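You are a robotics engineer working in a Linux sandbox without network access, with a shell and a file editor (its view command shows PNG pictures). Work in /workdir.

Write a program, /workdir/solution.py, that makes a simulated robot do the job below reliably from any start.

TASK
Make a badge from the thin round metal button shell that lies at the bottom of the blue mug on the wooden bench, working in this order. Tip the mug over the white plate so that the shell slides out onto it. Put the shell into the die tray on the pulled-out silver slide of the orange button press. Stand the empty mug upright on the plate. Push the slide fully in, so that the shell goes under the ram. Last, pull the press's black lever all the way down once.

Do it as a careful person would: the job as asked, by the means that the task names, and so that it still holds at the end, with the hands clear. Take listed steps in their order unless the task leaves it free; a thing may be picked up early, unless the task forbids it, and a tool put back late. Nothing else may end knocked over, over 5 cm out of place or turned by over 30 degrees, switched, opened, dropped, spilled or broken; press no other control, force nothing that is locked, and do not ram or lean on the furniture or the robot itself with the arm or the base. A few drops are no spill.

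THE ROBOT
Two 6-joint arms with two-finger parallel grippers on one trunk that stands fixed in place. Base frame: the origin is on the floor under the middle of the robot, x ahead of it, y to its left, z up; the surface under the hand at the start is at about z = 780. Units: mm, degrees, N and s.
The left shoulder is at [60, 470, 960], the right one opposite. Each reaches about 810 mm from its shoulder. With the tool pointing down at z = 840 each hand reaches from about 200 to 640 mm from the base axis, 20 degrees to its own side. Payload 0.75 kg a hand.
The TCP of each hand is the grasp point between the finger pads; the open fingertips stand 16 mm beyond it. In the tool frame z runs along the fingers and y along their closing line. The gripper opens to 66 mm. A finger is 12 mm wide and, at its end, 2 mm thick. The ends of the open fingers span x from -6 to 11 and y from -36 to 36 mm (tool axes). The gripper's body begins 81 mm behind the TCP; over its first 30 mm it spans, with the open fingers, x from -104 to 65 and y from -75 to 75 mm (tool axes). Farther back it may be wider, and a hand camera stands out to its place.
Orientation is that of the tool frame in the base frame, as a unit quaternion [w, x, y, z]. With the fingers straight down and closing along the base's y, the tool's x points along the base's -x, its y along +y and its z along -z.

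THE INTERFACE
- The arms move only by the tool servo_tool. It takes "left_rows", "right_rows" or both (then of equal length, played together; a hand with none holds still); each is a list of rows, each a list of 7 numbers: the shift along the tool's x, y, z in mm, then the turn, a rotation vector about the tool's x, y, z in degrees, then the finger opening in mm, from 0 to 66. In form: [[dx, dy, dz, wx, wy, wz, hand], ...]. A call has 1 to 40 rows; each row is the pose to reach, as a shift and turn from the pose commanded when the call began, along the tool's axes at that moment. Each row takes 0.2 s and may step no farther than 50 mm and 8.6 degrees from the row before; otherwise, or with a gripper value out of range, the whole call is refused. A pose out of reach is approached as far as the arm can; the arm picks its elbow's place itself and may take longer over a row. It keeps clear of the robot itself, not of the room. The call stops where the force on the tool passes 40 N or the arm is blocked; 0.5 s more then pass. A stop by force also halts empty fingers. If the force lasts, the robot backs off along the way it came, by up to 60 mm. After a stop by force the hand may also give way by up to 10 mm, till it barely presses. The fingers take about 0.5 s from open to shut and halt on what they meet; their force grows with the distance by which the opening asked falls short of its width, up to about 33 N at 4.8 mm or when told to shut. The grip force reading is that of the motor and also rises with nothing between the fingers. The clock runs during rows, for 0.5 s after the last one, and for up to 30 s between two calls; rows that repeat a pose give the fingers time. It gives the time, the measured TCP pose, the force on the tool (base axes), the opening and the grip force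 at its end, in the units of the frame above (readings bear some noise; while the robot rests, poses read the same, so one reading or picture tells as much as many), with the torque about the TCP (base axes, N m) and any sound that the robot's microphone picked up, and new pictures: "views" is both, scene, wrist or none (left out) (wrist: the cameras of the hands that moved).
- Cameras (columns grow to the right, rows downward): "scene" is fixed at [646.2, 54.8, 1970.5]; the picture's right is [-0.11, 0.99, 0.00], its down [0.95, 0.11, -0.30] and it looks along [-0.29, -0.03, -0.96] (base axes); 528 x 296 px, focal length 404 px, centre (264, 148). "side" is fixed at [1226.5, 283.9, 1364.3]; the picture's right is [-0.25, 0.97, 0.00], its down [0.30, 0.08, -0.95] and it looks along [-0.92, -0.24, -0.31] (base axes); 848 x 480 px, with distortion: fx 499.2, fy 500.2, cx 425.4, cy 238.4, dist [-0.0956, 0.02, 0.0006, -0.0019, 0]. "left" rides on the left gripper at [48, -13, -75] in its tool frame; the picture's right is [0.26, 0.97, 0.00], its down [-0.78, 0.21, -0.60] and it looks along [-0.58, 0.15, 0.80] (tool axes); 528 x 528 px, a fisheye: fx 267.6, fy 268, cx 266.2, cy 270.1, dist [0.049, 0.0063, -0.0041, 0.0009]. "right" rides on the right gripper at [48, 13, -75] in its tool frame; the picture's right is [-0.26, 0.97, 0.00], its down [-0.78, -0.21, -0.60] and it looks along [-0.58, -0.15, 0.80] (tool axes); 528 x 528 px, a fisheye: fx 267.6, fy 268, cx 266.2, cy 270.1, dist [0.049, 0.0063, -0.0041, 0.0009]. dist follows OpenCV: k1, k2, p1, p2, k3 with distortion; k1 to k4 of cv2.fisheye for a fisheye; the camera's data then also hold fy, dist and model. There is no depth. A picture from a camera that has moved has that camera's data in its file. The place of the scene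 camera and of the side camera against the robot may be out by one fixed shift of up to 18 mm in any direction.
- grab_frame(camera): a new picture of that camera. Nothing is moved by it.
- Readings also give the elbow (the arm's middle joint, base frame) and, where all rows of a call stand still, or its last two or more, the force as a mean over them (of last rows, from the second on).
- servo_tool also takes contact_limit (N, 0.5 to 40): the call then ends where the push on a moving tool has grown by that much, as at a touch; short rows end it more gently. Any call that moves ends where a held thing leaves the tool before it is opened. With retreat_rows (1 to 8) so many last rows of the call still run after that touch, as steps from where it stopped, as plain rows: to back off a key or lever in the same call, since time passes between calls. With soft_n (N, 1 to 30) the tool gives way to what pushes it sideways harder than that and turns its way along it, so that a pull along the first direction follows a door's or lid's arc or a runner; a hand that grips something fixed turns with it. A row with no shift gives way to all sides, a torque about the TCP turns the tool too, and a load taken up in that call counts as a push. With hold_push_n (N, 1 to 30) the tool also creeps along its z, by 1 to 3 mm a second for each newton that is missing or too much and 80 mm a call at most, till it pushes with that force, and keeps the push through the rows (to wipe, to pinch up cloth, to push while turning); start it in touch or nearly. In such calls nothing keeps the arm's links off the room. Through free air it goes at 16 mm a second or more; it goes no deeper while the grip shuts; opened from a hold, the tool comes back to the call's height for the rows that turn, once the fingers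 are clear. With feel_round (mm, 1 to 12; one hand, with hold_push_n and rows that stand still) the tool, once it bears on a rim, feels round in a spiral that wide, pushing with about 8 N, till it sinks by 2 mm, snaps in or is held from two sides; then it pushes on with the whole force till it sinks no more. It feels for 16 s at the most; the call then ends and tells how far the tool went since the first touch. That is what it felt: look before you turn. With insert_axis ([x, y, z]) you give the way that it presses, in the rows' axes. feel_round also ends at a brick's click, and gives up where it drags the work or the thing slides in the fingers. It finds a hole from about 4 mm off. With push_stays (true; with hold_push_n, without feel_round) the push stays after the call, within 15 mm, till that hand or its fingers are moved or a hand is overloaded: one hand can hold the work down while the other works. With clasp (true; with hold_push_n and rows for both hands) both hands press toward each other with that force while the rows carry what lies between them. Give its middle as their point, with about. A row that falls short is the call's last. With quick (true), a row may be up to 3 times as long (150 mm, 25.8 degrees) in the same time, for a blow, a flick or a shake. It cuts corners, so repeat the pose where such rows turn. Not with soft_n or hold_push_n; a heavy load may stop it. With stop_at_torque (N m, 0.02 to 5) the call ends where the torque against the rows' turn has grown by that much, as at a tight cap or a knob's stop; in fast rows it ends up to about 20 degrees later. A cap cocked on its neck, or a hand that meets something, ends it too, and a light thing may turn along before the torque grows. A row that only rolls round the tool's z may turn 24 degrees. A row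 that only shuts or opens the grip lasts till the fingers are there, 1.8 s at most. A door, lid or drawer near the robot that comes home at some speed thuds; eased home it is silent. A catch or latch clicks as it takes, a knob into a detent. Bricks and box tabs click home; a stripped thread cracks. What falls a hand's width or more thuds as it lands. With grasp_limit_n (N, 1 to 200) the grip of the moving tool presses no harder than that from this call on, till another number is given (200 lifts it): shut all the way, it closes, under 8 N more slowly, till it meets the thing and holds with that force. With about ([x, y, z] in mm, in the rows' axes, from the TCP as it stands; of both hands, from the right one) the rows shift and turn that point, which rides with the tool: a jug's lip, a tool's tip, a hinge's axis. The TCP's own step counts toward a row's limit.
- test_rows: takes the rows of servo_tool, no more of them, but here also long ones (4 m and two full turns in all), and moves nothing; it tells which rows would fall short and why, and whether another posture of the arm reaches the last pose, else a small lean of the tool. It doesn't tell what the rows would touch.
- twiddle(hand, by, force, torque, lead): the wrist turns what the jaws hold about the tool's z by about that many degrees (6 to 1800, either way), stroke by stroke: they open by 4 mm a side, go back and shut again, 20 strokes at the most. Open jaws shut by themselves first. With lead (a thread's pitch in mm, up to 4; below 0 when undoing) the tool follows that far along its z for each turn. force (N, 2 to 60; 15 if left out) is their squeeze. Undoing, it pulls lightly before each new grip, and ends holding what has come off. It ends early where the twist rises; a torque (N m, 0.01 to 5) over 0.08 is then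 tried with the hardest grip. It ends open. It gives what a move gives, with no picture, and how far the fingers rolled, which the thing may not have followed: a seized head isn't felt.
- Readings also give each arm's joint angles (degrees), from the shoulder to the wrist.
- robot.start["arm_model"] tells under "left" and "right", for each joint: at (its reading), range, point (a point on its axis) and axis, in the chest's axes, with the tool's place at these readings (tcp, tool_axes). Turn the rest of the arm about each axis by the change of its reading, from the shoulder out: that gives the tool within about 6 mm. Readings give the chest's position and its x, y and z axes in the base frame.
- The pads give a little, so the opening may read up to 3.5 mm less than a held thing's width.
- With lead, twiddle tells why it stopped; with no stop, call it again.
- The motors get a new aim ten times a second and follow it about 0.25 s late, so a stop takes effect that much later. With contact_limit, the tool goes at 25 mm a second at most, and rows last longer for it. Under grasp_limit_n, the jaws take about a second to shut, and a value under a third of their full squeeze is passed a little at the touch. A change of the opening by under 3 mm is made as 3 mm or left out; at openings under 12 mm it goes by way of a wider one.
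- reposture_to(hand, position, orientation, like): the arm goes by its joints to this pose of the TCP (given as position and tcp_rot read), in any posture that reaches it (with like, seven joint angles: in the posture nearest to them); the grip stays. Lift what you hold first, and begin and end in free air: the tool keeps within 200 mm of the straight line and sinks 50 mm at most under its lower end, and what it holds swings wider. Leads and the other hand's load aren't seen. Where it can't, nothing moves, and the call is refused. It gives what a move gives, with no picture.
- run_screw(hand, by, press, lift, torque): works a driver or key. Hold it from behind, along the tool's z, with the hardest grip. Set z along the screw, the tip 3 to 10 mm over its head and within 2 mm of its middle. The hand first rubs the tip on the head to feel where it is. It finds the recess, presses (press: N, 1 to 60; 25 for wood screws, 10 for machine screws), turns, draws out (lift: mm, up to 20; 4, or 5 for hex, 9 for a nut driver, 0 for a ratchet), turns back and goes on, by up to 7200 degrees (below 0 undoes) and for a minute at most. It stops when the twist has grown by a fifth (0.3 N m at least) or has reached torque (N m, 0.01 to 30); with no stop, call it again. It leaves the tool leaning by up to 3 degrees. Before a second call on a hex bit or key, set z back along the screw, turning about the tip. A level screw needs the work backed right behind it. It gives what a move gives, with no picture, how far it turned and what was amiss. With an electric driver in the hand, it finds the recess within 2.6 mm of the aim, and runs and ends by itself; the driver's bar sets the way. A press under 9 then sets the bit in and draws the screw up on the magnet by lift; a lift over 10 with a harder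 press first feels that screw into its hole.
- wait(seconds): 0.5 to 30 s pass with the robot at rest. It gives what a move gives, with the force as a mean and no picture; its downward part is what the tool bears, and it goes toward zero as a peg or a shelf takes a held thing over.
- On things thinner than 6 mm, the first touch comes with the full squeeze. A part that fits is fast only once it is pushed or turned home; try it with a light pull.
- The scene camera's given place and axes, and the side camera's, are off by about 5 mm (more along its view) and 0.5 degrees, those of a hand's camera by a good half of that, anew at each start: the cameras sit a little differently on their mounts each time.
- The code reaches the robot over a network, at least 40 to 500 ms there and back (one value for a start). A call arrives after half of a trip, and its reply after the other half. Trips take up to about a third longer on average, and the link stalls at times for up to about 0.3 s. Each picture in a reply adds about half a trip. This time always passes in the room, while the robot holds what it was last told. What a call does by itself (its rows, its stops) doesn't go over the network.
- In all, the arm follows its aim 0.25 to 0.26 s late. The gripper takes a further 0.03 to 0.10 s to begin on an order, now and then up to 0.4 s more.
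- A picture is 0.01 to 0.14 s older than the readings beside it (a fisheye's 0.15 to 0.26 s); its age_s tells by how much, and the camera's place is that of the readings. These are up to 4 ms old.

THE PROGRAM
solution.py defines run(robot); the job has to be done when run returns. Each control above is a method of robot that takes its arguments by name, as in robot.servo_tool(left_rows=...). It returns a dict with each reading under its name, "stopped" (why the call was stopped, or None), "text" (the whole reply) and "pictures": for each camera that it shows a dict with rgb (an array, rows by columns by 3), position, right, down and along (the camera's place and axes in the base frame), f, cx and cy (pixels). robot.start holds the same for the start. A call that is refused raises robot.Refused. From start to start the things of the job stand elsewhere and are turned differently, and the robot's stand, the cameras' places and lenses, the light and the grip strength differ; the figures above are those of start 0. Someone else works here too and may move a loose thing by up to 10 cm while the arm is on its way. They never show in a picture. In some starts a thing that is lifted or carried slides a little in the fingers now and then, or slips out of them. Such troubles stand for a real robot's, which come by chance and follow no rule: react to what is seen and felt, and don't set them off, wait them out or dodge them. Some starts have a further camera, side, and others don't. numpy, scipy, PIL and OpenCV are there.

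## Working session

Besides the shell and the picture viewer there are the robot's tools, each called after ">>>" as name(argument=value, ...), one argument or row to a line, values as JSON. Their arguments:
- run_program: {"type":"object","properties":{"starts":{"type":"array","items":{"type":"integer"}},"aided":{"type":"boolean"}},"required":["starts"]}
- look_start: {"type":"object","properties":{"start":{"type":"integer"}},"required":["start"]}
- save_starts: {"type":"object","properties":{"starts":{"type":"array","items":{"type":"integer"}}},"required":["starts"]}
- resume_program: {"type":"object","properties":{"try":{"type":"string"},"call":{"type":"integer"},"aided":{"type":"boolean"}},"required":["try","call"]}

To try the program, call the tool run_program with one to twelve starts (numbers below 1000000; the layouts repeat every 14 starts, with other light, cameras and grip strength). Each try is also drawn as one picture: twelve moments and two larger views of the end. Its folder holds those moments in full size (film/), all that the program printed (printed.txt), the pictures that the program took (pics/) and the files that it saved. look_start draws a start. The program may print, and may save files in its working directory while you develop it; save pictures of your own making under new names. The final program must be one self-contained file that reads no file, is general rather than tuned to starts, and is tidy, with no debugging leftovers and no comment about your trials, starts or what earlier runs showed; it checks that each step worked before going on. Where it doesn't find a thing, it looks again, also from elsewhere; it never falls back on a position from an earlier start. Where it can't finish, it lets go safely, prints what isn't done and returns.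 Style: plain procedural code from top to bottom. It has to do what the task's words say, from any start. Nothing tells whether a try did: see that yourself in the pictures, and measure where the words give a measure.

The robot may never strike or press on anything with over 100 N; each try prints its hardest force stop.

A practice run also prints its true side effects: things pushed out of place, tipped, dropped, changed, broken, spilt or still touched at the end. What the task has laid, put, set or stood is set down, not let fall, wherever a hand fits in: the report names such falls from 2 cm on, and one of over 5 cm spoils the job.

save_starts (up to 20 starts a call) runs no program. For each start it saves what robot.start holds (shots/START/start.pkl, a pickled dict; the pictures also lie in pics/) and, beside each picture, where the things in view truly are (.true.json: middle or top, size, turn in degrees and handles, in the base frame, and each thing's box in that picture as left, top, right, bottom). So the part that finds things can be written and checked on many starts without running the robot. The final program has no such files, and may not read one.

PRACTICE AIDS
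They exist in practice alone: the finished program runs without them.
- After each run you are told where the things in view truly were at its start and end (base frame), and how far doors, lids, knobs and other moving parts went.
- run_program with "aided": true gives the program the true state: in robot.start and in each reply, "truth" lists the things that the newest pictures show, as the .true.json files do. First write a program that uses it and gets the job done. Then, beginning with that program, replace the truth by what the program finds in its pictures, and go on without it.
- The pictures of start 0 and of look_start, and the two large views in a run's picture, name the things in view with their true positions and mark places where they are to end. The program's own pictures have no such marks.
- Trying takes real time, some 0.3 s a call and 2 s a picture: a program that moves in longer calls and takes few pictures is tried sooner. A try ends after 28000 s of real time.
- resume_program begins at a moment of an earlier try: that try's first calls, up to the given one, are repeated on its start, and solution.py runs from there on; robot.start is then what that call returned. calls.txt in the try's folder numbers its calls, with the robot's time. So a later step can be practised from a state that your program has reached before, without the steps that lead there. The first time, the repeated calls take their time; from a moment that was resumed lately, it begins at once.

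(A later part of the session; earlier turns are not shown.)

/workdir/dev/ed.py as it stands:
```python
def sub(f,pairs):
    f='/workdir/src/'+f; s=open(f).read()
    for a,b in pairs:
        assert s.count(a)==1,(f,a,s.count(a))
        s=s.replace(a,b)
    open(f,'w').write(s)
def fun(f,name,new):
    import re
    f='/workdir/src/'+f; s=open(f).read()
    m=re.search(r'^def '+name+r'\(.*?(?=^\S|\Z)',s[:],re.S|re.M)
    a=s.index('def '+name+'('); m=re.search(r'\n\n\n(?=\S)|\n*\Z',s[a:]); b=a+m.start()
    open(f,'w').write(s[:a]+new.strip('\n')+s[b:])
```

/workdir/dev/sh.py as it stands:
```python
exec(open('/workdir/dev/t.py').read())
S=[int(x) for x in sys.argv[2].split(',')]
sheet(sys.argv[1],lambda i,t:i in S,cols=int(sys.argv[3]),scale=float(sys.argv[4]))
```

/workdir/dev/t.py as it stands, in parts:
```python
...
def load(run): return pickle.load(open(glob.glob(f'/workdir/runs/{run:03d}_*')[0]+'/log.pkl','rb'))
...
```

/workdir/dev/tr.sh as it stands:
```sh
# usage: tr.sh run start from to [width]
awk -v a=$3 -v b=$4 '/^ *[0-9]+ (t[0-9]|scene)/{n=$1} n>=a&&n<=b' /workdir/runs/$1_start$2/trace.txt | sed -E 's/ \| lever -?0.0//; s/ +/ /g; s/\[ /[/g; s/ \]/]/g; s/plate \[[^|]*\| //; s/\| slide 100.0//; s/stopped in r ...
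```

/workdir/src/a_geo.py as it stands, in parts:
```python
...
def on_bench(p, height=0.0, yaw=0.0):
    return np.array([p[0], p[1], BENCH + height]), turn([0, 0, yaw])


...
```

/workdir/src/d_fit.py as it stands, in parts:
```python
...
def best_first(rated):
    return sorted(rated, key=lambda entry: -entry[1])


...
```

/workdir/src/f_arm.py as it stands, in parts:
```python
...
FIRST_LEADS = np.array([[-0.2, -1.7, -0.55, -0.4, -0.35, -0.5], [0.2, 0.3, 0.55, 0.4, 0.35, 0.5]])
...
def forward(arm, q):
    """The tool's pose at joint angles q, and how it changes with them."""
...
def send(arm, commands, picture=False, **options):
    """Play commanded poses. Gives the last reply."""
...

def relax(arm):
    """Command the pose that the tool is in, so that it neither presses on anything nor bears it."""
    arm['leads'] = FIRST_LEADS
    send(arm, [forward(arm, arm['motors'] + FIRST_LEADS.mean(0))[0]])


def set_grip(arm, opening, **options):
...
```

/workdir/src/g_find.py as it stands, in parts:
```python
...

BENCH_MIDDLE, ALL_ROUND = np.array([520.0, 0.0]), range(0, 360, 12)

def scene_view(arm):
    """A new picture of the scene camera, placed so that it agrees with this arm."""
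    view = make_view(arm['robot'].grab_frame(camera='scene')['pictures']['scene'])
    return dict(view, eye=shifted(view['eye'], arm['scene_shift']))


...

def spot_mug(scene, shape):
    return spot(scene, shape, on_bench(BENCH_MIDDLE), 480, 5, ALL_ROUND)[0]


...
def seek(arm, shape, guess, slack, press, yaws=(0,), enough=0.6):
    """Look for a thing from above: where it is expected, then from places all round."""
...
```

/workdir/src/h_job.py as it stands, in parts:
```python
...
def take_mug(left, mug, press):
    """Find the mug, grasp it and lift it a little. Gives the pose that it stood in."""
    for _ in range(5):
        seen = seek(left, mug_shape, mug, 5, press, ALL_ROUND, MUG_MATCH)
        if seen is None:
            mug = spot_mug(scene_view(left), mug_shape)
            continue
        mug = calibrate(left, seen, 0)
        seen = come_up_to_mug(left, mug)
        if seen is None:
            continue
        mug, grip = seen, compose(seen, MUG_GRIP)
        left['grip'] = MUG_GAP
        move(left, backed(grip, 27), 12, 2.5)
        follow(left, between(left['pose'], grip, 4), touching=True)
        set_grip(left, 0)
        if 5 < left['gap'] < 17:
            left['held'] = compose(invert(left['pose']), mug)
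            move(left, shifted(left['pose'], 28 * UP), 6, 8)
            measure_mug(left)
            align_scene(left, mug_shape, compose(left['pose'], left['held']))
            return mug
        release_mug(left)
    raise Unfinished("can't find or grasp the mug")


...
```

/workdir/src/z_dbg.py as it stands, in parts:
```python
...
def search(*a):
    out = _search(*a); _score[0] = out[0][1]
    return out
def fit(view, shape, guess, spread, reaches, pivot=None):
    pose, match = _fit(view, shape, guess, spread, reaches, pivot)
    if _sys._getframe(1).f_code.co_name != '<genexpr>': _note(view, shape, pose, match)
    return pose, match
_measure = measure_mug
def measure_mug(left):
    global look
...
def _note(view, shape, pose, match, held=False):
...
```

```bash
cd /workdir; python - <<'E'
exec(open('dev/ed.py').read())
fun('g_find.py','spot','''
def spot_all(scene, shape, guess, radius, slack, yaws=(0,)):
    """The poses that a thing may have in the scene camera's picture; each with how well it shows, the best first."""
    rated = []
    for pose, score in search(scene, shape, guess, radius, slack, yaws):
        pose, match = fit(scene, shape, pose, [8, 8, 0.5, 0.2, 0.2, 3], (3, 2))
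        rated.append((pose, (score + match) / 2))
    return best_first(rated)


def spot(scene, shape, guess, radius, slack, yaws=(0,)):
    """Where a thing most likely is in the scene camera's picture, and whether it shows well there."""
    pose, rating = spot_all(scene, shape, guess, radius, slack, yaws)[0]
    return pose, rating > 0.5
''')
fun('g_find.py','spot_mug','''
def spot_mug(scene, shape, ruled_out=()):
    """The likeliest place of the mug in the left arm's reach, away from those where it was sought in vain."""
    places = [pose for pose, _ in spot_all(scene, shape, on_bench(LEFT_MIDDLE), 360, 5, ALL_ROUND)]
    return min(places, key=lambda pose: sum(np.linalg.norm(pose[0] - p) < 70 for p in ruled_out))
''')
sub('g_find.py',[("BENCH_MIDDLE, ALL_ROUND = np.array([520.0, 0.0]), range(0, 360, 12)","BENCH_MIDDLE, LEFT_MIDDLE, ALL_ROUND = (520.0, 0.0), (460.0, 260.0), range(0, 360, 12)")])
sub('h_job.py',[("""    for _ in range(5):
        seen = seek(left""","""    ruled_out = []
    for _ in range(6):
        seen = seek(left"""),("            mug = spot_mug(scene_view(left), mug_shape)\n","""            ruled_out.append(mug[0])
            mug = spot_mug(scene_view(left), mug_shape, ruled_out)
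""")])
fun('f_arm.py','relax','''
def relax(arm):
    """Command the pose that the tool is in, so that it neither presses on anything nor bears its load."""
    arm['leads'] = (arm['leads'] + FIRST_LEADS) / 2
    send(arm, [forward(arm, arm['motors'] + arm['leads'].mean(0))[0]])
''')
sub('z_dbg.py',[("if _sys._getframe(1).f_code.co_name != '<genexpr>': _note(view, shape, pose, match)","if _sys._getframe(1).f_code.co_name not in ('<genexpr>', 'spot_all'): _note(view, shape, pose, match)"),
("_measure = measure_mug\n","""_spot_all = spot_all
def spot_all(scene, shape, *a):
    out = _spot_all(scene, shape, *a); _note(scene, shape, *out[0])
    return out
_measure = measure_mug
""")])
E
sh mk.sh
```

```text
1269 solution.py
```

>>> run_program(
  starts=[303,1919,3015,2020,1,2,5,11,13,3007,1212,606],
  aided=true,
)

```text
start 303: the program ran to its end; ended at 257 s after 126 calls; force stops 0; side effects: none; picture: runs/017_start303/film.png
truly, at the start (base frame, mm): mug middle [470.0, 248.0, 827.0], turned 90.0 degrees; dinner plate middle [424.0, 5.0, 792.0], turned 84.0 degrees; button shell middle [470.0, 230.0, 790.0], turned 90.0 degrees; button press die slide inside top [550.0, -250.0, 807.0], turned -90.0 degrees; button press die slide middle [541.0, -250.0, 808.0], slid to 100.0 (shut 0.0, open 100.0); button press lever middle [632.0, -250.0, 1065.0], turned to -0.0 degrees (shut 0.0, open 48.0)
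truly, at the end (base frame, mm): mug middle [478.0, 243.0, 827.0], turned 81.0 degrees; dinner plate middle [425.0, 5.0, 792.0], turned 84.0 degrees; button shell middle [552.0, -248.0, 810.0], turned -64.0 degrees; button press die slide inside top [550.0, -250.0, 807.0], turned -90.0 degrees; button press die slide middle [541.0, -250.0, 808.0], slid to 100.0 (shut 0.0, open 100.0); button press lever middle [632.0, -250.0, 1065.0], turned to -0.0 degrees (shut 0.0, open 48.0); button press ram middle [650.0, -250.0, 874.0], slid to 0.0 (shut 0.0, open 35.0); button press middle [625.0, -250.0, 875.0], turned -90.0 degrees; pencil middle [611.0, 214.0, 783.0], turned -52.0 degrees; block eraser middle [620.0, -420.0, 785.0], turned 100.0 degrees; pencil middle [643.0, 214.0, 783.0], turned 89.0 degrees; cupboard key middle [630.0, 357.0, 782.0], turned 180.0 degrees; glue stick middle [650.0, -500.0, 818.0], turned 90.0 degrees; glue stick middle [620.0, -550.0, 818.0], turned 90.0 degrees; block eraser middle [685.0, -430.0, 785.0], turned 82.0 degrees; pencil middle [682.0, 214.0, 783.0], turned 95.0 degrees
truly, parts that move: button press die slide slides from 0 (shut) to 100 (open) mm: 100 at the start, 99.2 to 100 on the way, 100 at the end; button press lever turns from 0 (shut) to 48 (open) degrees: -0 at the start, -0 to -0 on the way, -0 at the end; button press ram slides from 0 (shut) to 35 (open) mm: 0 at the start, 0 to 0 on the way, 0 at the end; label printer power button slides from 0 (shut) to 3 (open) mm: -0 at the start, -0 to -0 on the way, -0 at the end
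Stopped: the shell won't lie in the tray. Not done: put it into the die tray, stand the mug on the plate, push the slide in, pull the lever down.

start 1919: the program ran to its end; ended at 239 s after 120 calls; force stops 1, the hardest at 40 N; side effects: none; picture: runs/017_start1919/film.png
truly, at the start (base frame, mm): mug middle [520.0, 248.0, 827.0], turned 90.0 degrees; dinner plate middle [480.0, 9.0, 792.0], turned 93.0 degrees; button shell middle [520.0, 230.0, 790.0], turned 90.0 degrees; button press die slide inside top [600.0, -250.0, 807.0], turned -90.0 degrees; button press die slide middle [591.0, -250.0, 808.0], slid to 100.0 (shut 0.0, open 100.0); button press lever middle [682.0, -250.0, 1065.0], turned to -0.0 degrees (shut 0.0, open 48.0)
truly, at the end (base frame, mm): mug middle [481.0, 24.0, 834.0], turned 67.0 degrees; dinner plate middle [481.0, 9.0, 792.0], turned 93.0 degrees; button shell middle [701.0, -249.0, 810.0], turned 140.0 degrees; button press die slide inside top [700.0, -250.0, 807.0], turned -90.0 degrees; button press die slide middle [691.0, -250.0, 808.0], slid to 0.0 (shut 0.0, open 100.0); button press lever middle [682.0, -250.0, 1065.0], turned to -0.0 degrees (shut 0.0, open 48.0); pencil middle [661.0, 214.0, 783.0], turned -52.0 degrees; button press ram middle [700.0, -250.0, 874.0], slid to 0.0 (shut 0.0, open 35.0); pencil middle [693.0, 214.0, 783.0], turned 89.0 degrees; button press middle [675.0, -250.0, 875.0], turned -90.0 degrees; cupboard key middle [680.0, 357.0, 782.0], turned 180.0 degrees; pencil middle [732.0, 214.0, 783.0], turned 95.0 degrees; pencil middle [763.0, 214.0, 783.0], turned 82.0 degrees; pocket calculator middle [710.0, 440.0, 785.0], turned -86.0 degrees;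 block eraser middle [670.0, -420.0, 785.0], turned 100.0 degrees
truly, parts that move: button press die slide slides from 0 (shut) to 100 (open) mm: 100 at the start, -0 to 100 on the way, 0 at the end; button press lever turns from 0 (shut) to 48 (open) degrees: -0 at the start, -0 to 43.9 on the way, -0 at the end; button press ram slides from 0 (shut) to 35 (open) mm: 0 at the start, 0 to 30.4 on the way, 0 at the end; label printer power button slides from 0 (shut) to 3 (open) mm: -0 at the start, -0 to -0 on the way, -0 at the end; electric pencil sharpener shavings drawer slides from 0 (shut) to 55 (open) mm: 0 at the start, 0 to 0 on the way, 0 at the end
The badge is pressed.

start 3015: the program ran to its end; ended at 240 s after 137 calls; force stops 0; side effects: none; picture: runs/017_start3015/film.png
truly, at the start (base frame, mm): mug middle [470.0, 248.0, 827.0], turned 90.0 degrees; dinner plate middle [430.0, -12.0, 792.0], turned -84.0 degrees; button shell middle [470.0, 230.0, 790.0], turned 90.0 degrees; button press die slide inside top [550.0, -250.0, 807.0], turned -90.0 degrees; button press die slide middle [541.0, -250.0, 808.0], slid to 100.0 (shut 0.0, open 100.0); button press lever middle [632.0, -250.0, 1065.0], turned to -0.0 degrees (shut 0.0, open 48.0)
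truly, at the end (base frame, mm): mug middle [447.0, -4.0, 834.0], turned 65.0 degrees; dinner plate middle [430.0, -12.0, 792.0], turned -84.0 degrees; button shell middle [652.0, -249.0, 810.0], turned -53.0 degrees; button press die slide inside top [650.0, -250.0, 807.0], turned -90.0 degrees; button press die slide middle [640.0, -250.0, 808.0], slid to 0.1 (shut 0.0, open 100.0); button press lever middle [632.0, -250.0, 1065.0], turned to -0.0 degrees (shut 0.0, open 48.0); pencil middle [611.0, 214.0, 783.0], turned -52.0 degrees; button press ram middle [650.0, -250.0, 874.0], slid to 0.0 (shut 0.0, open 35.0); pencil middle [643.0, 214.0, 783.0], turned 89.0 degrees; button press middle [625.0, -250.0, 875.0], turned -90.0 degrees; pencil middle [682.0, 214.0, 783.0], turned 95.0 degrees; cupboard key middle [630.0, 357.0, 782.0], turned 180.0 degrees; pencil middle [713.0, 214.0, 783.0], turned 82.0 degrees; block eraser middle [620.0, -420.0, 785.0], turned 100.0 degrees
truly, parts that move: button press die slide slides from 0 (shut) to 100 (open) mm: 100 at the start, -0 to 100 on the way, 0.1 at the end; button press lever turns from 0 (shut) to 48 (open) degrees: -0 at the start, -0 to 43.9 on the way, -0 at the end; button press ram slides from 0 (shut) to 35 (open) mm: 0 at the start, 0 to 30.5 on the way, 0 at the end; label printer power button slides from 0 (shut) to 3 (open) mm: -0 at the start, -0 to -0 on the way, -0 at the end; electric pencil sharpener shavings drawer slides from 0 (shut) to 55 (open) mm: 0 at the start, 0 to 0 on the way, 0 at the end
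The badge is pressed.

start 2020: the program ran to its end; ended at 221 s after 119 calls; force stops 0; side effects: none; picture: runs/017_start2020/film.png
truly, at the start (base frame, mm): mug middle [520.0, 298.0, 827.0], turned 90.0 degrees; dinner plate middle [461.0, 37.0, 792.0], turned 177.0 degrees; button shell middle [520.0, 280.0, 790.0], turned 90.0 degrees; button press die slide inside top [600.0, -200.0, 807.0], turned -90.0 degrees; button press die slide middle [591.0, -200.0, 808.0], slid to 100.0 (shut 0.0, open 100.0); button press lever middle [682.0, -200.0, 1065.0], turned to -0.0 degrees (shut 0.0, open 48.0)
truly, at the end (base frame, mm): mug middle [454.0, 51.0, 834.0], turned 64.0 degrees; dinner plate middle [461.0, 37.0, 792.0], turned 177.0 degrees; button shell middle [702.0, -198.0, 810.0], turned -152.0 degrees; button press die slide inside top [700.0, -200.0, 807.0], turned -90.0 degrees; button press die slide middle [691.0, -200.0, 808.0], slid to 0.0 (shut 0.0, open 100.0); button press lever middle [682.0, -200.0, 1065.0], turned to -0.0 degrees (shut 0.0, open 48.0); button press ram middle [700.0, -200.0, 874.0], slid to 0.0 (shut 0.0, open 35.0); pencil middle [661.0, 264.0, 783.0], turned -52.0 degrees; button press middle [675.0, -200.0, 875.0], turned -90.0 degrees; pencil middle [693.0, 264.0, 783.0], turned 89.0 degrees; cupboard key middle [680.0, 407.0, 782.0], turned 180.0 degrees; pencil middle [732.0, 264.0, 783.0], turned 95.0 degrees; block eraser middle [670.0, -370.0, 785.0], turned 100.0 degrees; pencil middle [763.0, 264.0, 783.0], turned 82.0 degrees
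truly, parts that move: button press die slide slides from 0 (shut) to 100 (open) mm: 100 at the start, -0 to 100 on the way, 0 at the end; button press lever turns from 0 (shut) to 48 (open) degrees: -0 at the start, -0 to 43.9 on the way, -0 at the end; button press ram slides from 0 (shut) to 35 (open) mm: 0 at the start, 0 to 30.4 on the way, 0 at the end; label printer print button slides from 0 (shut) to 3 (open) mm: -0 at the start, -0 to -0 on the way, -0 at the end; electric pencil sharpener shavings drawer slides from 0 (shut) to 55 (open) mm: 0 at the start, 0 to 0 on the way, 0 at the end
The badge is pressed.

start 1: the program ran to its end; ended at 215 s after 117 calls; force stops 1, the hardest at 40 N; side effects: none; picture: runs/017_start1/film.png
truly, at the start (base frame, mm): mug middle [520.0, 248.0, 827.0], turned 90.0 degrees; dinner plate middle [480.0, 9.0, 792.0], turned 93.0 degrees; button shell middle [520.0, 230.0, 790.0], turned 90.0 degrees; button press die slide inside top [600.0, -250.0, 807.0], turned -90.0 degrees; button press die slide middle [591.0, -250.0, 808.0], slid to 100.0 (shut 0.0, open 100.0); button press lever middle [682.0, -250.0, 1065.0], turned to -0.0 degrees (shut 0.0, open 48.0)
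truly, at the end (base frame, mm): mug middle [481.0, 26.0, 834.0], turned 70.0 degrees; dinner plate middle [480.0, 9.0, 792.0], turned 93.0 degrees; button shell middle [701.0, -249.0, 810.0], turned -152.0 degrees; button press die slide inside top [700.0, -250.0, 807.0], turned -90.0 degrees; button press die slide middle [691.0, -250.0, 808.0], slid to 0.0 (shut 0.0, open 100.0); button press lever middle [682.0, -250.0, 1065.0], turned to -0.0 degrees (shut 0.0, open 48.0); pencil middle [661.0, 214.0, 783.0], turned -52.0 degrees; button press ram middle [700.0, -250.0, 874.0], slid to 0.0 (shut 0.0, open 35.0); pencil middle [693.0, 214.0, 783.0], turned 89.0 degrees; button press middle [675.0, -250.0, 875.0], turned -90.0 degrees; cupboard key middle [680.0, 357.0, 782.0], turned 180.0 degrees; pencil middle [732.0, 214.0, 783.0], turned 95.0 degrees; pencil middle [763.0, 214.0, 783.0], turned 82.0 degrees; pocket calculator middle [710.0, 440.0, 785.0], turned -86.0 degrees; block eraser middle [670.0, -420.0, 785.0], turned 100.0 degrees
truly, parts that move: button press die slide slides from 0 (shut) to 100 (open) mm: 100 at the start, -0 to 100 on the way, 0 at the end; button press lever turns from 0 (shut) to 48 (open) degrees: -0 at the start, -0 to 43.9 on the way, -0 at the end; button press ram slides from 0 (shut) to 35 (open) mm: 0 at the start, 0 to 30.4 on the way, 0 at the end; label printer power button slides from 0 (shut) to 3 (open) mm: -0 at the start, -0 to -0 on the way, -0 at the end; electric pencil sharpener shavings drawer slides from 0 (shut) to 55 (open) mm: 0 at the start, 0 to 0 on the way, 0 at the end
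The badge is pressed.

start 2: the program ran to its end; ended at 235 s after 115 calls; force stops 1, the hardest at 40 N; side effects: none; picture: runs/017_start2/film.png
truly, at the start (base frame, mm): mug middle [520.0, 198.0, 827.0], turned 90.0 degrees; dinner plate middle [459.0, -63.0, 792.0], turned -82.0 degrees; button shell middle [520.0, 180.0, 790.0], turned 90.0 degrees; button press die slide inside top [600.0, -300.0, 807.0], turned -90.0 degrees; button press die slide middle [591.0, -300.0, 808.0], slid to 100.0 (shut 0.0, open 100.0); button press lever middle [682.0, -300.0, 1065.0], turned to -0.0 degrees (shut 0.0, open 48.0)
truly, at the end (base frame, mm): mug middle [462.0, -49.0, 834.0], turned 71.0 degrees; dinner plate middle [459.0, -63.0, 792.0], turned -82.0 degrees; button shell middle [702.0, -297.0, 810.0], turned 164.0 degrees; button press die slide inside top [700.0, -300.0, 807.0], turned -90.0 degrees; button press die slide middle [691.0, -300.0, 808.0], slid to 0.0 (shut 0.0, open 100.0); button press lever middle [682.0, -300.0, 1065.0], turned to -0.0 degrees (shut 0.0, open 48.0); button press ram middle [700.0, -300.0, 874.0], slid to 0.0 (shut 0.0, open 35.0); pencil middle [661.0, 164.0, 783.0], turned -52.0 degrees; pencil middle [693.0, 164.0, 783.0], turned 89.0 degrees; button press middle [675.0, -300.0, 875.0], turned -90.0 degrees; cupboard key middle [680.0, 307.0, 782.0], turned 180.0 degrees; pencil middle [732.0, 164.0, 783.0], turned 95.0 degrees; pencil middle [763.0, 164.0, 783.0], turned 82.0 degrees; block eraser middle [670.0, -470.0, 785.0], turned 100.0 degrees
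truly, parts that move: button press die slide slides from 0 (shut) to 100 (open) mm: 100 at the start, -0 to 100 on the way, 0 at the end; button press lever turns from 0 (shut) to 48 (open) degrees: -0 at the start, -0 to 43.9 on the way, -0 at the end; button press ram slides from 0 (shut) to 35 (open) mm: 0 at the start, 0 to 30.4 on the way, 0 at the end; label printer power button slides from 0 (shut) to 3 (open) mm: -0 at the start, -0 to -0 on the way, -0 at the end; electric pencil sharpener shavings drawer slides from 0 (shut) to 55 (open) mm: 0 at the start, 0 to 0 on the way, 0 at the end
The badge is pressed.

start 5: the program ran to its end; ended at 266 s after 122 calls; force stops 1, the hardest at 40 N; side effects: none; picture: runs/017_start5/film.png
truly, at the start (base frame, mm): mug middle [470.0, 248.0, 827.0], turned 90.0 degrees; dinner plate middle [430.0, -12.0, 792.0], turned -84.0 degrees; button shell middle [470.0, 230.0, 790.0], turned 90.0 degrees; button press die slide inside top [550.0, -250.0, 807.0], turned -90.0 degrees; button press die slide middle [541.0, -250.0, 808.0], slid to 100.0 (shut 0.0, open 100.0); button press lever middle [632.0, -250.0, 1065.0], turned to -0.0 degrees (shut 0.0, open 48.0)
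truly, at the end (base frame, mm): mug middle [439.0, 5.0, 834.0], turned 75.0 degrees; dinner plate middle [431.0, -12.0, 792.0], turned -83.0 degrees; button shell middle [652.0, -249.0, 810.0], turned -131.0 degrees; button press die slide inside top [650.0, -250.0, 807.0], turned -90.0 degrees; button press die slide middle [641.0, -250.0, 808.0], slid to 0.0 (shut 0.0, open 100.0); button press lever middle [632.0, -250.0, 1065.0], turned to -0.0 degrees (shut 0.0, open 48.0); pencil middle [611.0, 214.0, 783.0], turned -52.0 degrees; button press ram middle [650.0, -250.0, 874.0], slid to 0.0 (shut 0.0, open 35.0); pencil middle [643.0, 214.0, 783.0], turned 89.0 degrees; button press middle [625.0, -250.0, 875.0], turned -90.0 degrees; cupboard key middle [630.0, 357.0, 782.0], turned 180.0 degrees; pencil middle [682.0, 214.0, 783.0], turned 95.0 degrees; pencil middle [713.0, 214.0, 783.0], turned 82.0 degrees; pocket calculator middle [660.0, 440.0, 785.0], turned -86.0 degrees; block eraser middle [620.0, -420.0, 785.0], turned 100.0 degrees
truly, parts that move: button press die slide slides from 0 (shut) to 100 (open) mm: 100 at the start, -0 to 100 on the way, 0 at the end; button press lever turns from 0 (shut) to 48 (open) degrees: -0 at the start, -0 to 43.9 on the way, -0 at the end; button press ram slides from 0 (shut) to 35 (open) mm: 0 at the start, 0 to 30.5 on the way, 0 at the end; label printer power button slides from 0 (shut) to 3 (open) mm: -0 at the start, -0 to -0 on the way, -0 at the end; label printer print button slides from 0 (shut) to 3 (open) mm: -0 at the start, -0 to -0 on the way, -0 at the end; electric pencil sharpener shavings drawer slides from 0 (shut) to 55 (open) mm: 0 at the start, 0 to 0 on the way, 0 at the end
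The badge is pressed.

start 11: the program ran to its end; ended at 242 s after 112 calls; force stops 1, the hardest at 40 N; side effects: none; picture: runs/017_start11/film.png
truly, at the start (base frame, mm): mug middle [520.0, 248.0, 827.0], turned 90.0 degrees; dinner plate middle [482.0, 10.0, 792.0], turned 7.0 degrees; button shell middle [520.0, 230.0, 790.0], turned 90.0 degrees; button press die slide inside top [600.0, -250.0, 807.0], turned -90.0 degrees; button press die slide middle [591.0, -250.0, 808.0], slid to 100.0 (shut 0.0, open 100.0); button press lever middle [682.0, -250.0, 1065.0], turned to -0.0 degrees (shut 0.0, open 48.0)
truly, at the end (base frame, mm): mug middle [492.0, 22.0, 834.0], turned 90.0 degrees; dinner plate middle [482.0, 10.0, 792.0], turned 7.0 degrees; button shell middle [702.0, -249.0, 810.0], turned -164.0 degrees; button press die slide inside top [700.0, -250.0, 807.0], turned -90.0 degrees; button press die slide middle [691.0, -250.0, 808.0], slid to 0.0 (shut 0.0, open 100.0); button press lever middle [682.0, -250.0, 1065.0], turned to -0.0 degrees (shut 0.0, open 48.0); pencil middle [661.0, 214.0, 783.0], turned -52.0 degrees; button press ram middle [700.0, -250.0, 874.0], slid to 0.0 (shut 0.0, open 35.0); pencil middle [693.0, 214.0, 783.0], turned 89.0 degrees; cupboard key middle [680.0, 357.0, 782.0], turned 180.0 degrees; button press middle [675.0, -250.0, 875.0], turned -90.0 degrees; pencil middle [732.0, 214.0, 783.0], turned 95.0 degrees; pencil middle [763.0, 214.0, 783.0], turned 82.0 degrees; pocket calculator middle [710.0, 440.0, 785.0], turned -86.0 degrees; block eraser middle [670.0, -420.0, 785.0], turned 100.0 degrees
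truly, parts that move: button press die slide slides from 0 (shut) to 100 (open) mm: 100 at the start, -0 to 100 on the way, 0 at the end; button press lever turns from 0 (shut) to 48 (open) degrees: -0 at the start, -0 to 43.9 on the way, -0 at the end; button press ram slides from 0 (shut) to 35 (open) mm: 0 at the start, 0 to 30.5 on the way, 0 at the end; label printer power button slides from 0 (shut) to 3 (open) mm: -0 at the start, -0 to -0 on the way, -0 at the end; electric pencil sharpener shavings drawer slides from 0 (shut) to 55 (open) mm: 0 at the start, 0 to 0 on the way, 0 at the end
The badge is pressed.

start 13: the program ran to its end; ended at 229 s after 115 calls; force stops 0; side effects: none; picture: runs/017_start13/film.png
truly, at the start (base frame, mm): mug middle [470.0, 298.0, 827.0], turned 90.0 degrees; dinner plate middle [445.0, 57.0, 792.0], turned 5.0 degrees; button shell middle [470.0, 280.0, 790.0], turned 90.0 degrees; button press die slide inside top [550.0, -200.0, 807.0], turned -90.0 degrees; button press die slide middle [541.0, -200.0, 808.0], slid to 100.0 (shut 0.0, open 100.0); button press lever middle [632.0, -200.0, 1065.0], turned to -0.0 degrees (shut 0.0, open 48.0)
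truly, at the end (base frame, mm): mug middle [443.0, 69.0, 834.0], turned 67.0 degrees; dinner plate middle [445.0, 57.0, 792.0], turned 5.0 degrees; button shell middle [652.0, -198.0, 810.0], turned -142.0 degrees; button press die slide inside top [650.0, -200.0, 807.0], turned -90.0 degrees; button press die slide middle [641.0, -200.0, 808.0], slid to 0.0 (shut 0.0, open 100.0); button press lever middle [632.0, -200.0, 1065.0], turned to -0.0 degrees (shut 0.0, open 48.0); pencil middle [611.0, 264.0, 783.0], turned -52.0 degrees; button press ram middle [650.0, -200.0, 874.0], slid to 0.0 (shut 0.0, open 35.0); pencil middle [643.0, 264.0, 783.0], turned 89.0 degrees; button press middle [625.0, -200.0, 875.0], turned -90.0 degrees; cupboard key middle [630.0, 407.0, 782.0], turned 180.0 degrees; pencil middle [682.0, 264.0, 783.0], turned 95.0 degrees; pencil middle [713.0, 264.0, 783.0], turned 82.0 degrees; pocket calculator middle [660.0, 490.0, 785.0], turned -86.0 degrees; block eraser middle [620.0, -370.0, 785.0], turned 100.0 degrees
truly, parts that move: button press die slide slides from 0 (shut) to 100 (open) mm: 100 at the start, -0 to 100 on the way, 0 at the end; button press lever turns from 0 (shut) to 48 (open) degrees: -0 at the start, -0 to 43.9 on the way, -0 at the end; button press ram slides from 0 (shut) to 35 (open) mm: 0 at the start, 0 to 30.4 on the way, 0 at the end; label printer power button slides from 0 (shut) to 3 (open) mm: -0 at the start, -0 to -0 on the way, -0 at the end; electric pencil sharpener shavings drawer slides from 0 (shut) to 55 (open) mm: 0 at the start, 0 to 0 on the way, 0 at the end
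The badge is pressed.

start 3007: the program ran to its end; ended at 214 s after 110 calls; force stops 0; side effects: none; picture: runs/017_start3007/film.png
truly, at the start (base frame, mm): mug middle [520.0, 248.0, 827.0], turned 90.0 degrees; dinner plate middle [482.0, 10.0, 792.0], turned 7.0 degrees; button shell middle [520.0, 230.0, 790.0], turned 90.0 degrees; button press die slide inside top [600.0, -250.0, 807.0], turned -90.0 degrees; button press die slide middle [591.0, -250.0, 808.0], slid to 100.0 (shut 0.0, open 100.0); button press lever middle [682.0, -250.0, 1065.0], turned to -0.0 degrees (shut 0.0, open 48.0)
truly, at the end (base frame, mm): mug middle [483.0, 26.0, 834.0], turned 71.0 degrees; dinner plate middle [482.0, 10.0, 792.0], turned 7.0 degrees; button shell middle [702.0, -250.0, 810.0], turned -180.0 degrees; button press die slide inside top [700.0, -250.0, 807.0], turned -90.0 degrees; button press die slide middle [691.0, -250.0, 808.0], slid to 0.0 (shut 0.0, open 100.0); button press lever middle [682.0, -250.0, 1065.0], turned to -0.0 degrees (shut 0.0, open 48.0); pencil middle [661.0, 214.0, 783.0], turned -52.0 degrees; button press ram middle [700.0, -250.0, 874.0], slid to 0.0 (shut 0.0, open 35.0); pencil middle [693.0, 214.0, 783.0], turned 89.0 degrees; button press middle [675.0, -250.0, 875.0], turned -90.0 degrees; cupboard key middle [680.0, 357.0, 782.0], turned 180.0 degrees; pencil middle [732.0, 214.0, 783.0], turned 95.0 degrees; pencil middle [763.0, 214.0, 783.0], turned 82.0 degrees; pocket calculator middle [710.0, 440.0, 785.0], turned -86.0 degrees; block eraser middle [670.0, -420.0, 785.0], turned 100.0 degrees
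truly, parts that move: button press die slide slides from 0 (shut) to 100 (open) mm: 100 at the start, -0 to 100 on the way, 0 at the end; button press lever turns from 0 (shut) to 48 (open) degrees: -0 at the start, -0 to 43.9 on the way, -0 at the end; button press ram slides from 0 (shut) to 35 (open) mm: 0 at the start, 0 to 30.4 on the way, 0 at the end; label printer power button slides from 0 (shut) to 3 (open) mm: -0 at the start, -0 to -0 on the way, -0 at the end; electric pencil sharpener shavings drawer slides from 0 (shut) to 55 (open) mm: 0 at the start, 0 to 0 on the way, 0 at the end
The badge is pressed.

start 1212: the program ran to its end; ended at 210 s after 114 calls; force stops 0; side effects: none; picture: runs/017_start1212/film.png
truly, at the start (base frame, mm): mug middle [470.0, 198.0, 827.0], turned 90.0 degrees; dinner plate middle [421.0, -66.0, 792.0], turned 172.0 degrees; button shell middle [470.0, 180.0, 790.0], turned 90.0 degrees; button press die slide inside top [550.0, -300.0, 807.0], turned -90.0 degrees; button press die slide middle [541.0, -300.0, 808.0], slid to 100.0 (shut 0.0, open 100.0); button press lever middle [632.0, -300.0, 1065.0], turned to -0.0 degrees (shut 0.0, open 48.0)
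truly, at the end (base frame, mm): mug middle [431.0, -55.0, 834.0], turned 75.0 degrees; dinner plate middle [421.0, -65.0, 792.0], turned 172.0 degrees; button shell middle [651.0, -299.0, 810.0], turned -159.0 degrees; button press die slide inside top [650.0, -300.0, 807.0], turned -90.0 degrees; button press die slide middle [641.0, -300.0, 808.0], slid to 0.0 (shut 0.0, open 100.0); button press lever middle [632.0, -300.0, 1065.0], turned to -0.0 degrees (shut 0.0, open 48.0); pencil middle [611.0, 164.0, 783.0], turned -52.0 degrees; button press ram middle [650.0, -300.0, 874.0], slid to 0.0 (shut 0.0, open 35.0); pencil middle [643.0, 164.0, 783.0], turned 89.0 degrees; button press middle [625.0, -300.0, 875.0], turned -90.0 degrees; pencil middle [682.0, 164.0, 783.0], turned 95.0 degrees; cupboard key middle [630.0, 307.0, 782.0], turned 180.0 degrees; pencil middle [713.0, 164.0, 783.0], turned 82.0 degrees; block eraser middle [620.0, -470.0, 785.0], turned 100.0 degrees
truly, parts that move: button press die slide slides from 0 (shut) to 100 (open) mm: 100 at the start, -0 to 100 on the way, 0 at the end; button press lever turns from 0 (shut) to 48 (open) degrees: -0 at the start, -0 to 43.9 on the way, -0 at the end; button press ram slides from 0 (shut) to 35 (open) mm: 0 at the start, 0 to 30.5 on the way, 0 at the end; label printer power button slides from 0 (shut) to 3 (open) mm: -0 at the start, -0 to -0 on the way, -0 at the end; electric pencil sharpener shavings drawer slides from 0 (shut) to 55 (open) mm: 0 at the start, 0 to 0 on the way, 0 at the end
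The badge is pressed.

start 606: the program ran to its end; ended at 234 s after 116 calls; force stops 1, the hardest at 40 N; side effects: none; picture: runs/017_start606/film.png
truly, at the start (base frame, mm): mug middle [520.0, 298.0, 827.0], turned 90.0 degrees; dinner plate middle [461.0, 37.0, 792.0], turned 177.0 degrees; button shell middle [520.0, 280.0, 790.0], turned 90.0 degrees; button press die slide inside top [600.0, -200.0, 807.0], turned -90.0 degrees; button press die slide middle [591.0, -200.0, 808.0], slid to 100.0 (shut 0.0, open 100.0); button press lever middle [682.0, -200.0, 1065.0], turned to -0.0 degrees (shut 0.0, open 48.0)
truly, at the end (base frame, mm): mug middle [465.0, 48.0, 834.0], turned 84.0 degrees; dinner plate middle [461.0, 37.0, 792.0], turned 177.0 degrees; button shell middle [701.0, -198.0, 810.0], turned -159.0 degrees; button press die slide inside top [700.0, -200.0, 807.0], turned -90.0 degrees; button press die slide middle [690.0, -200.0, 808.0], slid to 0.0 (shut 0.0, open 100.0); button press lever middle [682.0, -200.0, 1065.0], turned to -0.0 degrees (shut 0.0, open 48.0); button press ram middle [700.0, -200.0, 874.0], slid to 0.0 (shut 0.0, open 35.0); pencil middle [661.0, 264.0, 783.0], turned -52.0 degrees; pencil middle [693.0, 264.0, 783.0], turned 89.0 degrees; button press middle [675.0, -200.0, 875.0], turned -90.0 degrees; pencil middle [732.0, 264.0, 783.0], turned 95.0 degrees; cupboard key middle [680.0, 407.0, 782.0], turned 180.0 degrees; pencil middle [763.0, 264.0, 783.0], turned 82.0 degrees; block eraser middle [670.0, -370.0, 785.0], turned 100.0 degrees
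truly, parts that move: button press die slide slides from 0 (shut) to 100 (open) mm: 100 at the start, -0 to 100 on the way, 0 at the end; button press lever turns from 0 (shut) to 48 (open) degrees: -0 at the start, -0 to 43.9 on the way, -0 at the end; button press ram slides from 0 (shut) to 35 (open) mm: 0 at the start, 0 to 30.5 on the way, 0 at the end; label printer print button slides from 0 (shut) to 3 (open) mm: -0 at the start, -0 to -0 on the way, -0 at the end; electric pencil sharpener shavings drawer slides from 0 (shut) to 55 (open) mm: 0 at the start, 0 to 0 on the way, 0 at the end
The badge is pressed.
```

```bash
cd /workdir; sh dev/tr.sh 017 303 44 112 150 | sed -E 's/TRUE mug [^|]*\|/TRUE/; s/q\[[^]]*\]//' | grep -v "^ *[0-9]* t[0-9]* r [a-z_]*/move" | head -120
```

```text
 45 t92 r take_shell/look [395 15 851] g66.1 F[-6 -10 3]  
 TRUE shell [396, 13, 790] y-52 t180 z786 
 fit shell s0.98 m1.00 [392.6 13.6 789.6] n[1. 0.] yaw 0
 47 t94 r take_shell/look [390 8 818] g66.1 F[4 3 5]  
 TRUE shell [396, 13, 790] y-52 t180 z786 
 fit shell s1.00 m1.00 [393.1 13.3 789.5] n[1. 0.] yaw -5
 49 t98 r take_shell/lower [392 9 804] err [1.4 -0.3 5.2] 0d g66.1 F[-9 -14 10]  
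 50 t100 r take_shell/set_grip [392 10 805] g54.2 F[-5 -5 8]  
 52 scene load_press
 TRUE shell [397, 9, 827] y-52 t180 z824 
 fit press s0.69 m0.80 [550.4 -254.6 807.6] n[0. -0.] yaw 0
 55 t110 r measure_shell/look [532 -276 889] g54.2 F[-4 0 3]  
 TRUE shell [536, -273, 875] y-62 t178 z871 
 fit shell s0.84 m0.93 [534.4 -273.8 874.8] n[-1. -1.] yaw -19
 fit press s0.82 m0.85 [547.9 -250.1 807.4] n[0. 0.] yaw -1
 CAL [548.2 -250.1 807.3] n[0. 0.] yaw -1 d[0.7 0.6 -0.6 -1.7 1.2 -4.]
 58 t115 r measure_shell/look [547 -252 850] g54.2 F[-3 -1 -7]  
 TRUE shell [552, -249, 836] y-64 t179 z832 
 fit shell s0.89 m0.90 [549.7 -249.6 835.8] n[0. 0.] yaw -18
 fit press s0.58 m0.67 [547.9 -249.6 807.4] n[0. -0.] yaw -0
 CAL [548. -249.5 807.3] n[0. -0.] yaw -0 d[0.7 0.6 -0.6 -1.7 1.3 -4.2]
 63 t124 r lay_shell/lower [547 -251 824] err [1.5 1.1 3.] 1d g54.2 F[4 1 7]  
 64 t126 r lay_shell/lower [548 -251 824] err [2.5 1.1 6.7] 1d g54.2 F[2 -1 10]  
 65 t127 r lay_shell/set_grip [548 -251 825] g60.5 F[0 -2 8]  
 68 t131 r load_press/look [503 -294 888] g63.3 F[14 5 -6]  
 TRUE shell [552, -248, 810] y-64 t180 z807 | slide 99.9
 fit press s0.51 m0.84 [548.8 -250.3 807.3] n[0. -0.] yaw -1
 CAL [548.5 -250.2 807.2] n[0. -0.] yaw -1 d[0.7 0.6 -0.6 -1.8 1.3 -4.3]
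 fit shell s0.74 m0.75 [550.4 -248.4 812.7] n[-2. -9.] yaw -1
 INTRAY [1.8 1.9 5.5] tilt 9.0
 70 t136 r take_shell/look [543 -261 875] g63.3 F[-13 -4 3]  
 TRUE shell [552, -248, 810] y-64 t180 z807 | slide 99.9
 fit shell s0.83 m0.64 [550.3 -247.9 809.1] n[-14. -14.] yaw -0
 73 t141 r take_shell/look [539 -257 834] g63.3 F[0 0 4]  
 TRUE shell [552, -248, 810] y-64 t180 z807 | slide 99.9
 fit shell s0.12 m0.26 [524.5 -276.5 818.] n[-1. -0.] yaw 2
 fit shell s0.46 m0.29 [525.4 -235.9 810.5] n[-16. -10.] yaw -1
 76 t150 r seek/look [412 -309 971] g63.3 F[14 4 0]  
 TRUE shell [552, -248, 810] y-64 t180 z807 | slide 99.9
 fit shell s0.68 m0.76 [545.4 -248.4 818.1] n[-0. -5.] yaw 2
 78 t154 r take_shell/look [541 -259 881] g63.3 F[-12 -5 4]  
 TRUE shell [552, -248, 810] y-64 t180 z807 | slide 99.9
 fit shell s0.80 m0.64 [548.5 -249.2 810.8] n[-12. -19.] yaw 1
 81 t161 r take_shell/look [541 -262 838] g66.1 F[-2 1 -7]  
 TRUE shell [552, -248, 810] y-64 t180 z807 | slide 99.7
 fit shell s0.37 m0.37 [550.4 -251.4 818.7] n[-5. -3.] yaw 2
 fit shell s0.44 m0.36 [550.4 -251.4 818.7] n[-5. -3.] yaw 2
 84 t169 r seek/look [435 -298 971] g66.1 F[15 5 2]  
 TRUE shell [552, -248, 810] y-64 t180 z807 | slide 99.7
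 fit shell s0.44 m0.77 [547.8 -247.7 815.8] n[-1. -8.] yaw 1
 86 t174 r take_shell/look [543 -261 877] g66.1 F[-13 -4 4]  
 TRUE shell [552, -248, 810] y-64 t180 z807 | slide 99.7
 fit shell s0.81 m0.61 [549.5 -248.7 809.8] n[-12. -16.] yaw 1
 90 t180 r take_shell/look [539 -261 835] g66.1 F[11 4 -5]  
 TRUE shell [552, -248, 810] y-64 t180 z807 | slide 99.8
 fit shell s0.31 m0.41 [551.9 -249.4 818.1] n[-5. -6.] yaw 1
 fit shell s0.42 m0.26 [520.7 -239.5 813.7] n[-14. -9.] yaw -2
 93 t189 r seek/look [412 -310 973] g66.1 F[13 4 -1]  
 TRUE shell [552, -248, 810] y-64 t180 z807 | slide 99.8
 fit shell s0.41 m0.83 [546.2 -248.1 817.7] n[0. -6.] yaw 2
 95 t193 r take_shell/look [541 -260 879] g66.1 F[-12 -4 4]  
 TRUE shell [552, -248, 810] y-64 t180 z807 | slide 99.8
 fit shell s0.82 m0.57 [548.7 -249.1 810.7] n[-12. -16.] yaw 3
 99 t200 r take_shell/look [540 -261 837] g66.1 F[-6 0 5]  
 TRUE shell [552, -248, 810] y-64 t180 z807 | slide 99.8
 fit shell s0.43 m0.37 [546.1 -252. 820.2] n[-4. -5.] yaw 5
 fit shell s0.43 m0.37 [546.1 -252. 820.2] n[-4. -5.] yaw 5
102 t209 r seek/look [434 -298 970] g66.1 F[14 5 0]  
 TRUE shell [552, -248, 810] y-64 t180 z807 | slide 99.8
 fit shell s0.69 m0.76 [547.7 -247.8 815.5] n[-1. -7.] yaw 1
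104 t213 r take_shell/look [541 -261 875] g66.1 F[-12 -4 5]  
 TRUE shell [552, -248, 810] y-64 t180 z807 | slide 99.8
 fit shell s0.81 m0.63 [550.2 -247.7 808.6] n[-14. -16.] yaw 0
107 t219 r take_shell/look [539 -259 833] g66.1 F[3 0 4]  
 TRUE shell [552, -248, 810] y-64 t180 z807 | slide 99.8
 fit shell s0.14 m0.20 [558.6 -238.3 809.8] n[-17. -7.] yaw 1
 fit shell s0.42 m0.26 [526.7 -232.9 809.9] n[-14. -9.] yaw -4
110 t227 r seek/look [409 -312 971] g66.1 F[14 5 0]  
 TRUE shell [552, -248, 810] y-64 t180 z807 
 fit shell s0.42 m0.79 [546.8 -248.4 816.2] n[0. -5.] yaw 1
111 t230 l let_go/move [479 306 927] err [-0.3 1. 0.1] 0d g8.0 F[-2 0 -14]  
112 t232 l carry_mug/move [478 303 885] err [0. -0.7 2.4] 1d g8.0 F[0 -1 3]  
```

```bash
cd /workdir; python dev/sh.py 17_303 68,70,73,76 2 1.3; for s in runs/014_start* runs/017_start*; do echo -n "$(basename $s) "; grep -B1 INTRAY $s/trace.txt | head -2 | tr '\n' ' ' | sed -E 's/ +/ /g'; echo; done
```

```text
014_start10  fit shell s0.94 m0.76 [ 651.3 -245.4 812.1] n[ 0. -3.] yaw 3 INTRAY [1.3 3. 5. ] tilt 3.6 
014_start101  fit shell s0.92 m0.71 [ 601.9 -248.5 810.4] n[ 0. -7.] yaw -1 INTRAY [1.9 2.4 3.4] tilt 6.7 
014_start202  fit shell s0.95 m0.80 [ 558.7 -250.9 810.8] n[ 1. -1.] yaw 1 INTRAY [1.9 1.1 4.2] tilt 1.8 
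014_start303 
014_start4  fit shell s0.94 m0.75 [ 605.1 -198.1 811.7] n[ 1. -4.] yaw 3 INTRAY [0.5 2.1 4.7] tilt 3.6 
014_start8  fit shell s0.98 m0.88 [ 555.8 -300.9 812.1] n[4. 0.] yaw -2 INTRAY [ 1.3 -0.1 5.8] tilt 4.0 
017_start1  fit shell s0.91 m0.79 [ 603.6 -249.3 812.6] n[ 1. -2.] yaw 1 INTRAY [0.7 0.8 5.7] tilt 2.1 
017_start11  fit shell s0.92 m0.81 [ 605.8 -249.1 811.5] n[ 0. -2.] yaw -0 INTRAY [3.1 1.3 4.2] tilt 2.3 
017_start1212  fit shell s0.93 m0.72 [ 554.5 -298.9 809.8] n[ 0. -3.] yaw 2 INTRAY [2.5 2.3 3.2] tilt 2.9 
017_start13  fit shell s0.97 m0.77 [ 556.9 -201.7 811.2] n[-0. -3.] yaw 1 INTRAY [1.3 1.4 4.2] tilt 3.1 
017_start1919  fit shell s0.91 m0.80 [ 604.7 -250.1 813.7] n[ 3. -2.] yaw 1 INTRAY [0.2 0. 6.6] tilt 3.7 
017_start2  fit shell s0.95 m0.76 [ 608.8 -297.1 809.9] n[-0. -4.] yaw -0 INTRAY [4.2 4.2 2.8] tilt 4.0 
017_start2020  fit shell s0.90 m0.81 [ 604. -199.6 811.3] n[ 1. -5.] yaw 3 INTRAY [1.4 1.5 4.5] tilt 5.3 
017_start3007  fit shell s0.92 m0.73 [ 602.5 -248.5 811.2] n[-1. -1.] yaw 3 INTRAY [2.9 1.4 4. ] tilt 1.0 
017_start3015  fit shell s0.74 m0.81 [ 545. -249.9 816.1] n[ 4. -1.] yaw 1 INTRAY [-1.4 -1. 8.6] tilt 4.6 
017_start303  fit shell s0.74 m0.75 [ 550.4 -248.4 812.7] n[-2. -9.] yaw -1 INTRAY [1.8 1.9 5.5] tilt 9.0 
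017_start5  fit shell s0.98 m0.87 [ 547.6 -249.7 813. ] n[ 2. -2.] yaw 2 INTRAY [ 0.3 -0.8 6.4] tilt 3.3 
017_start606  fit shell s0.91 m0.73 [ 604.8 -198.9 809.9] n[-0. -4.] yaw -0 INTRAY [2.1 2.5 3.3] tilt 4.6 
```

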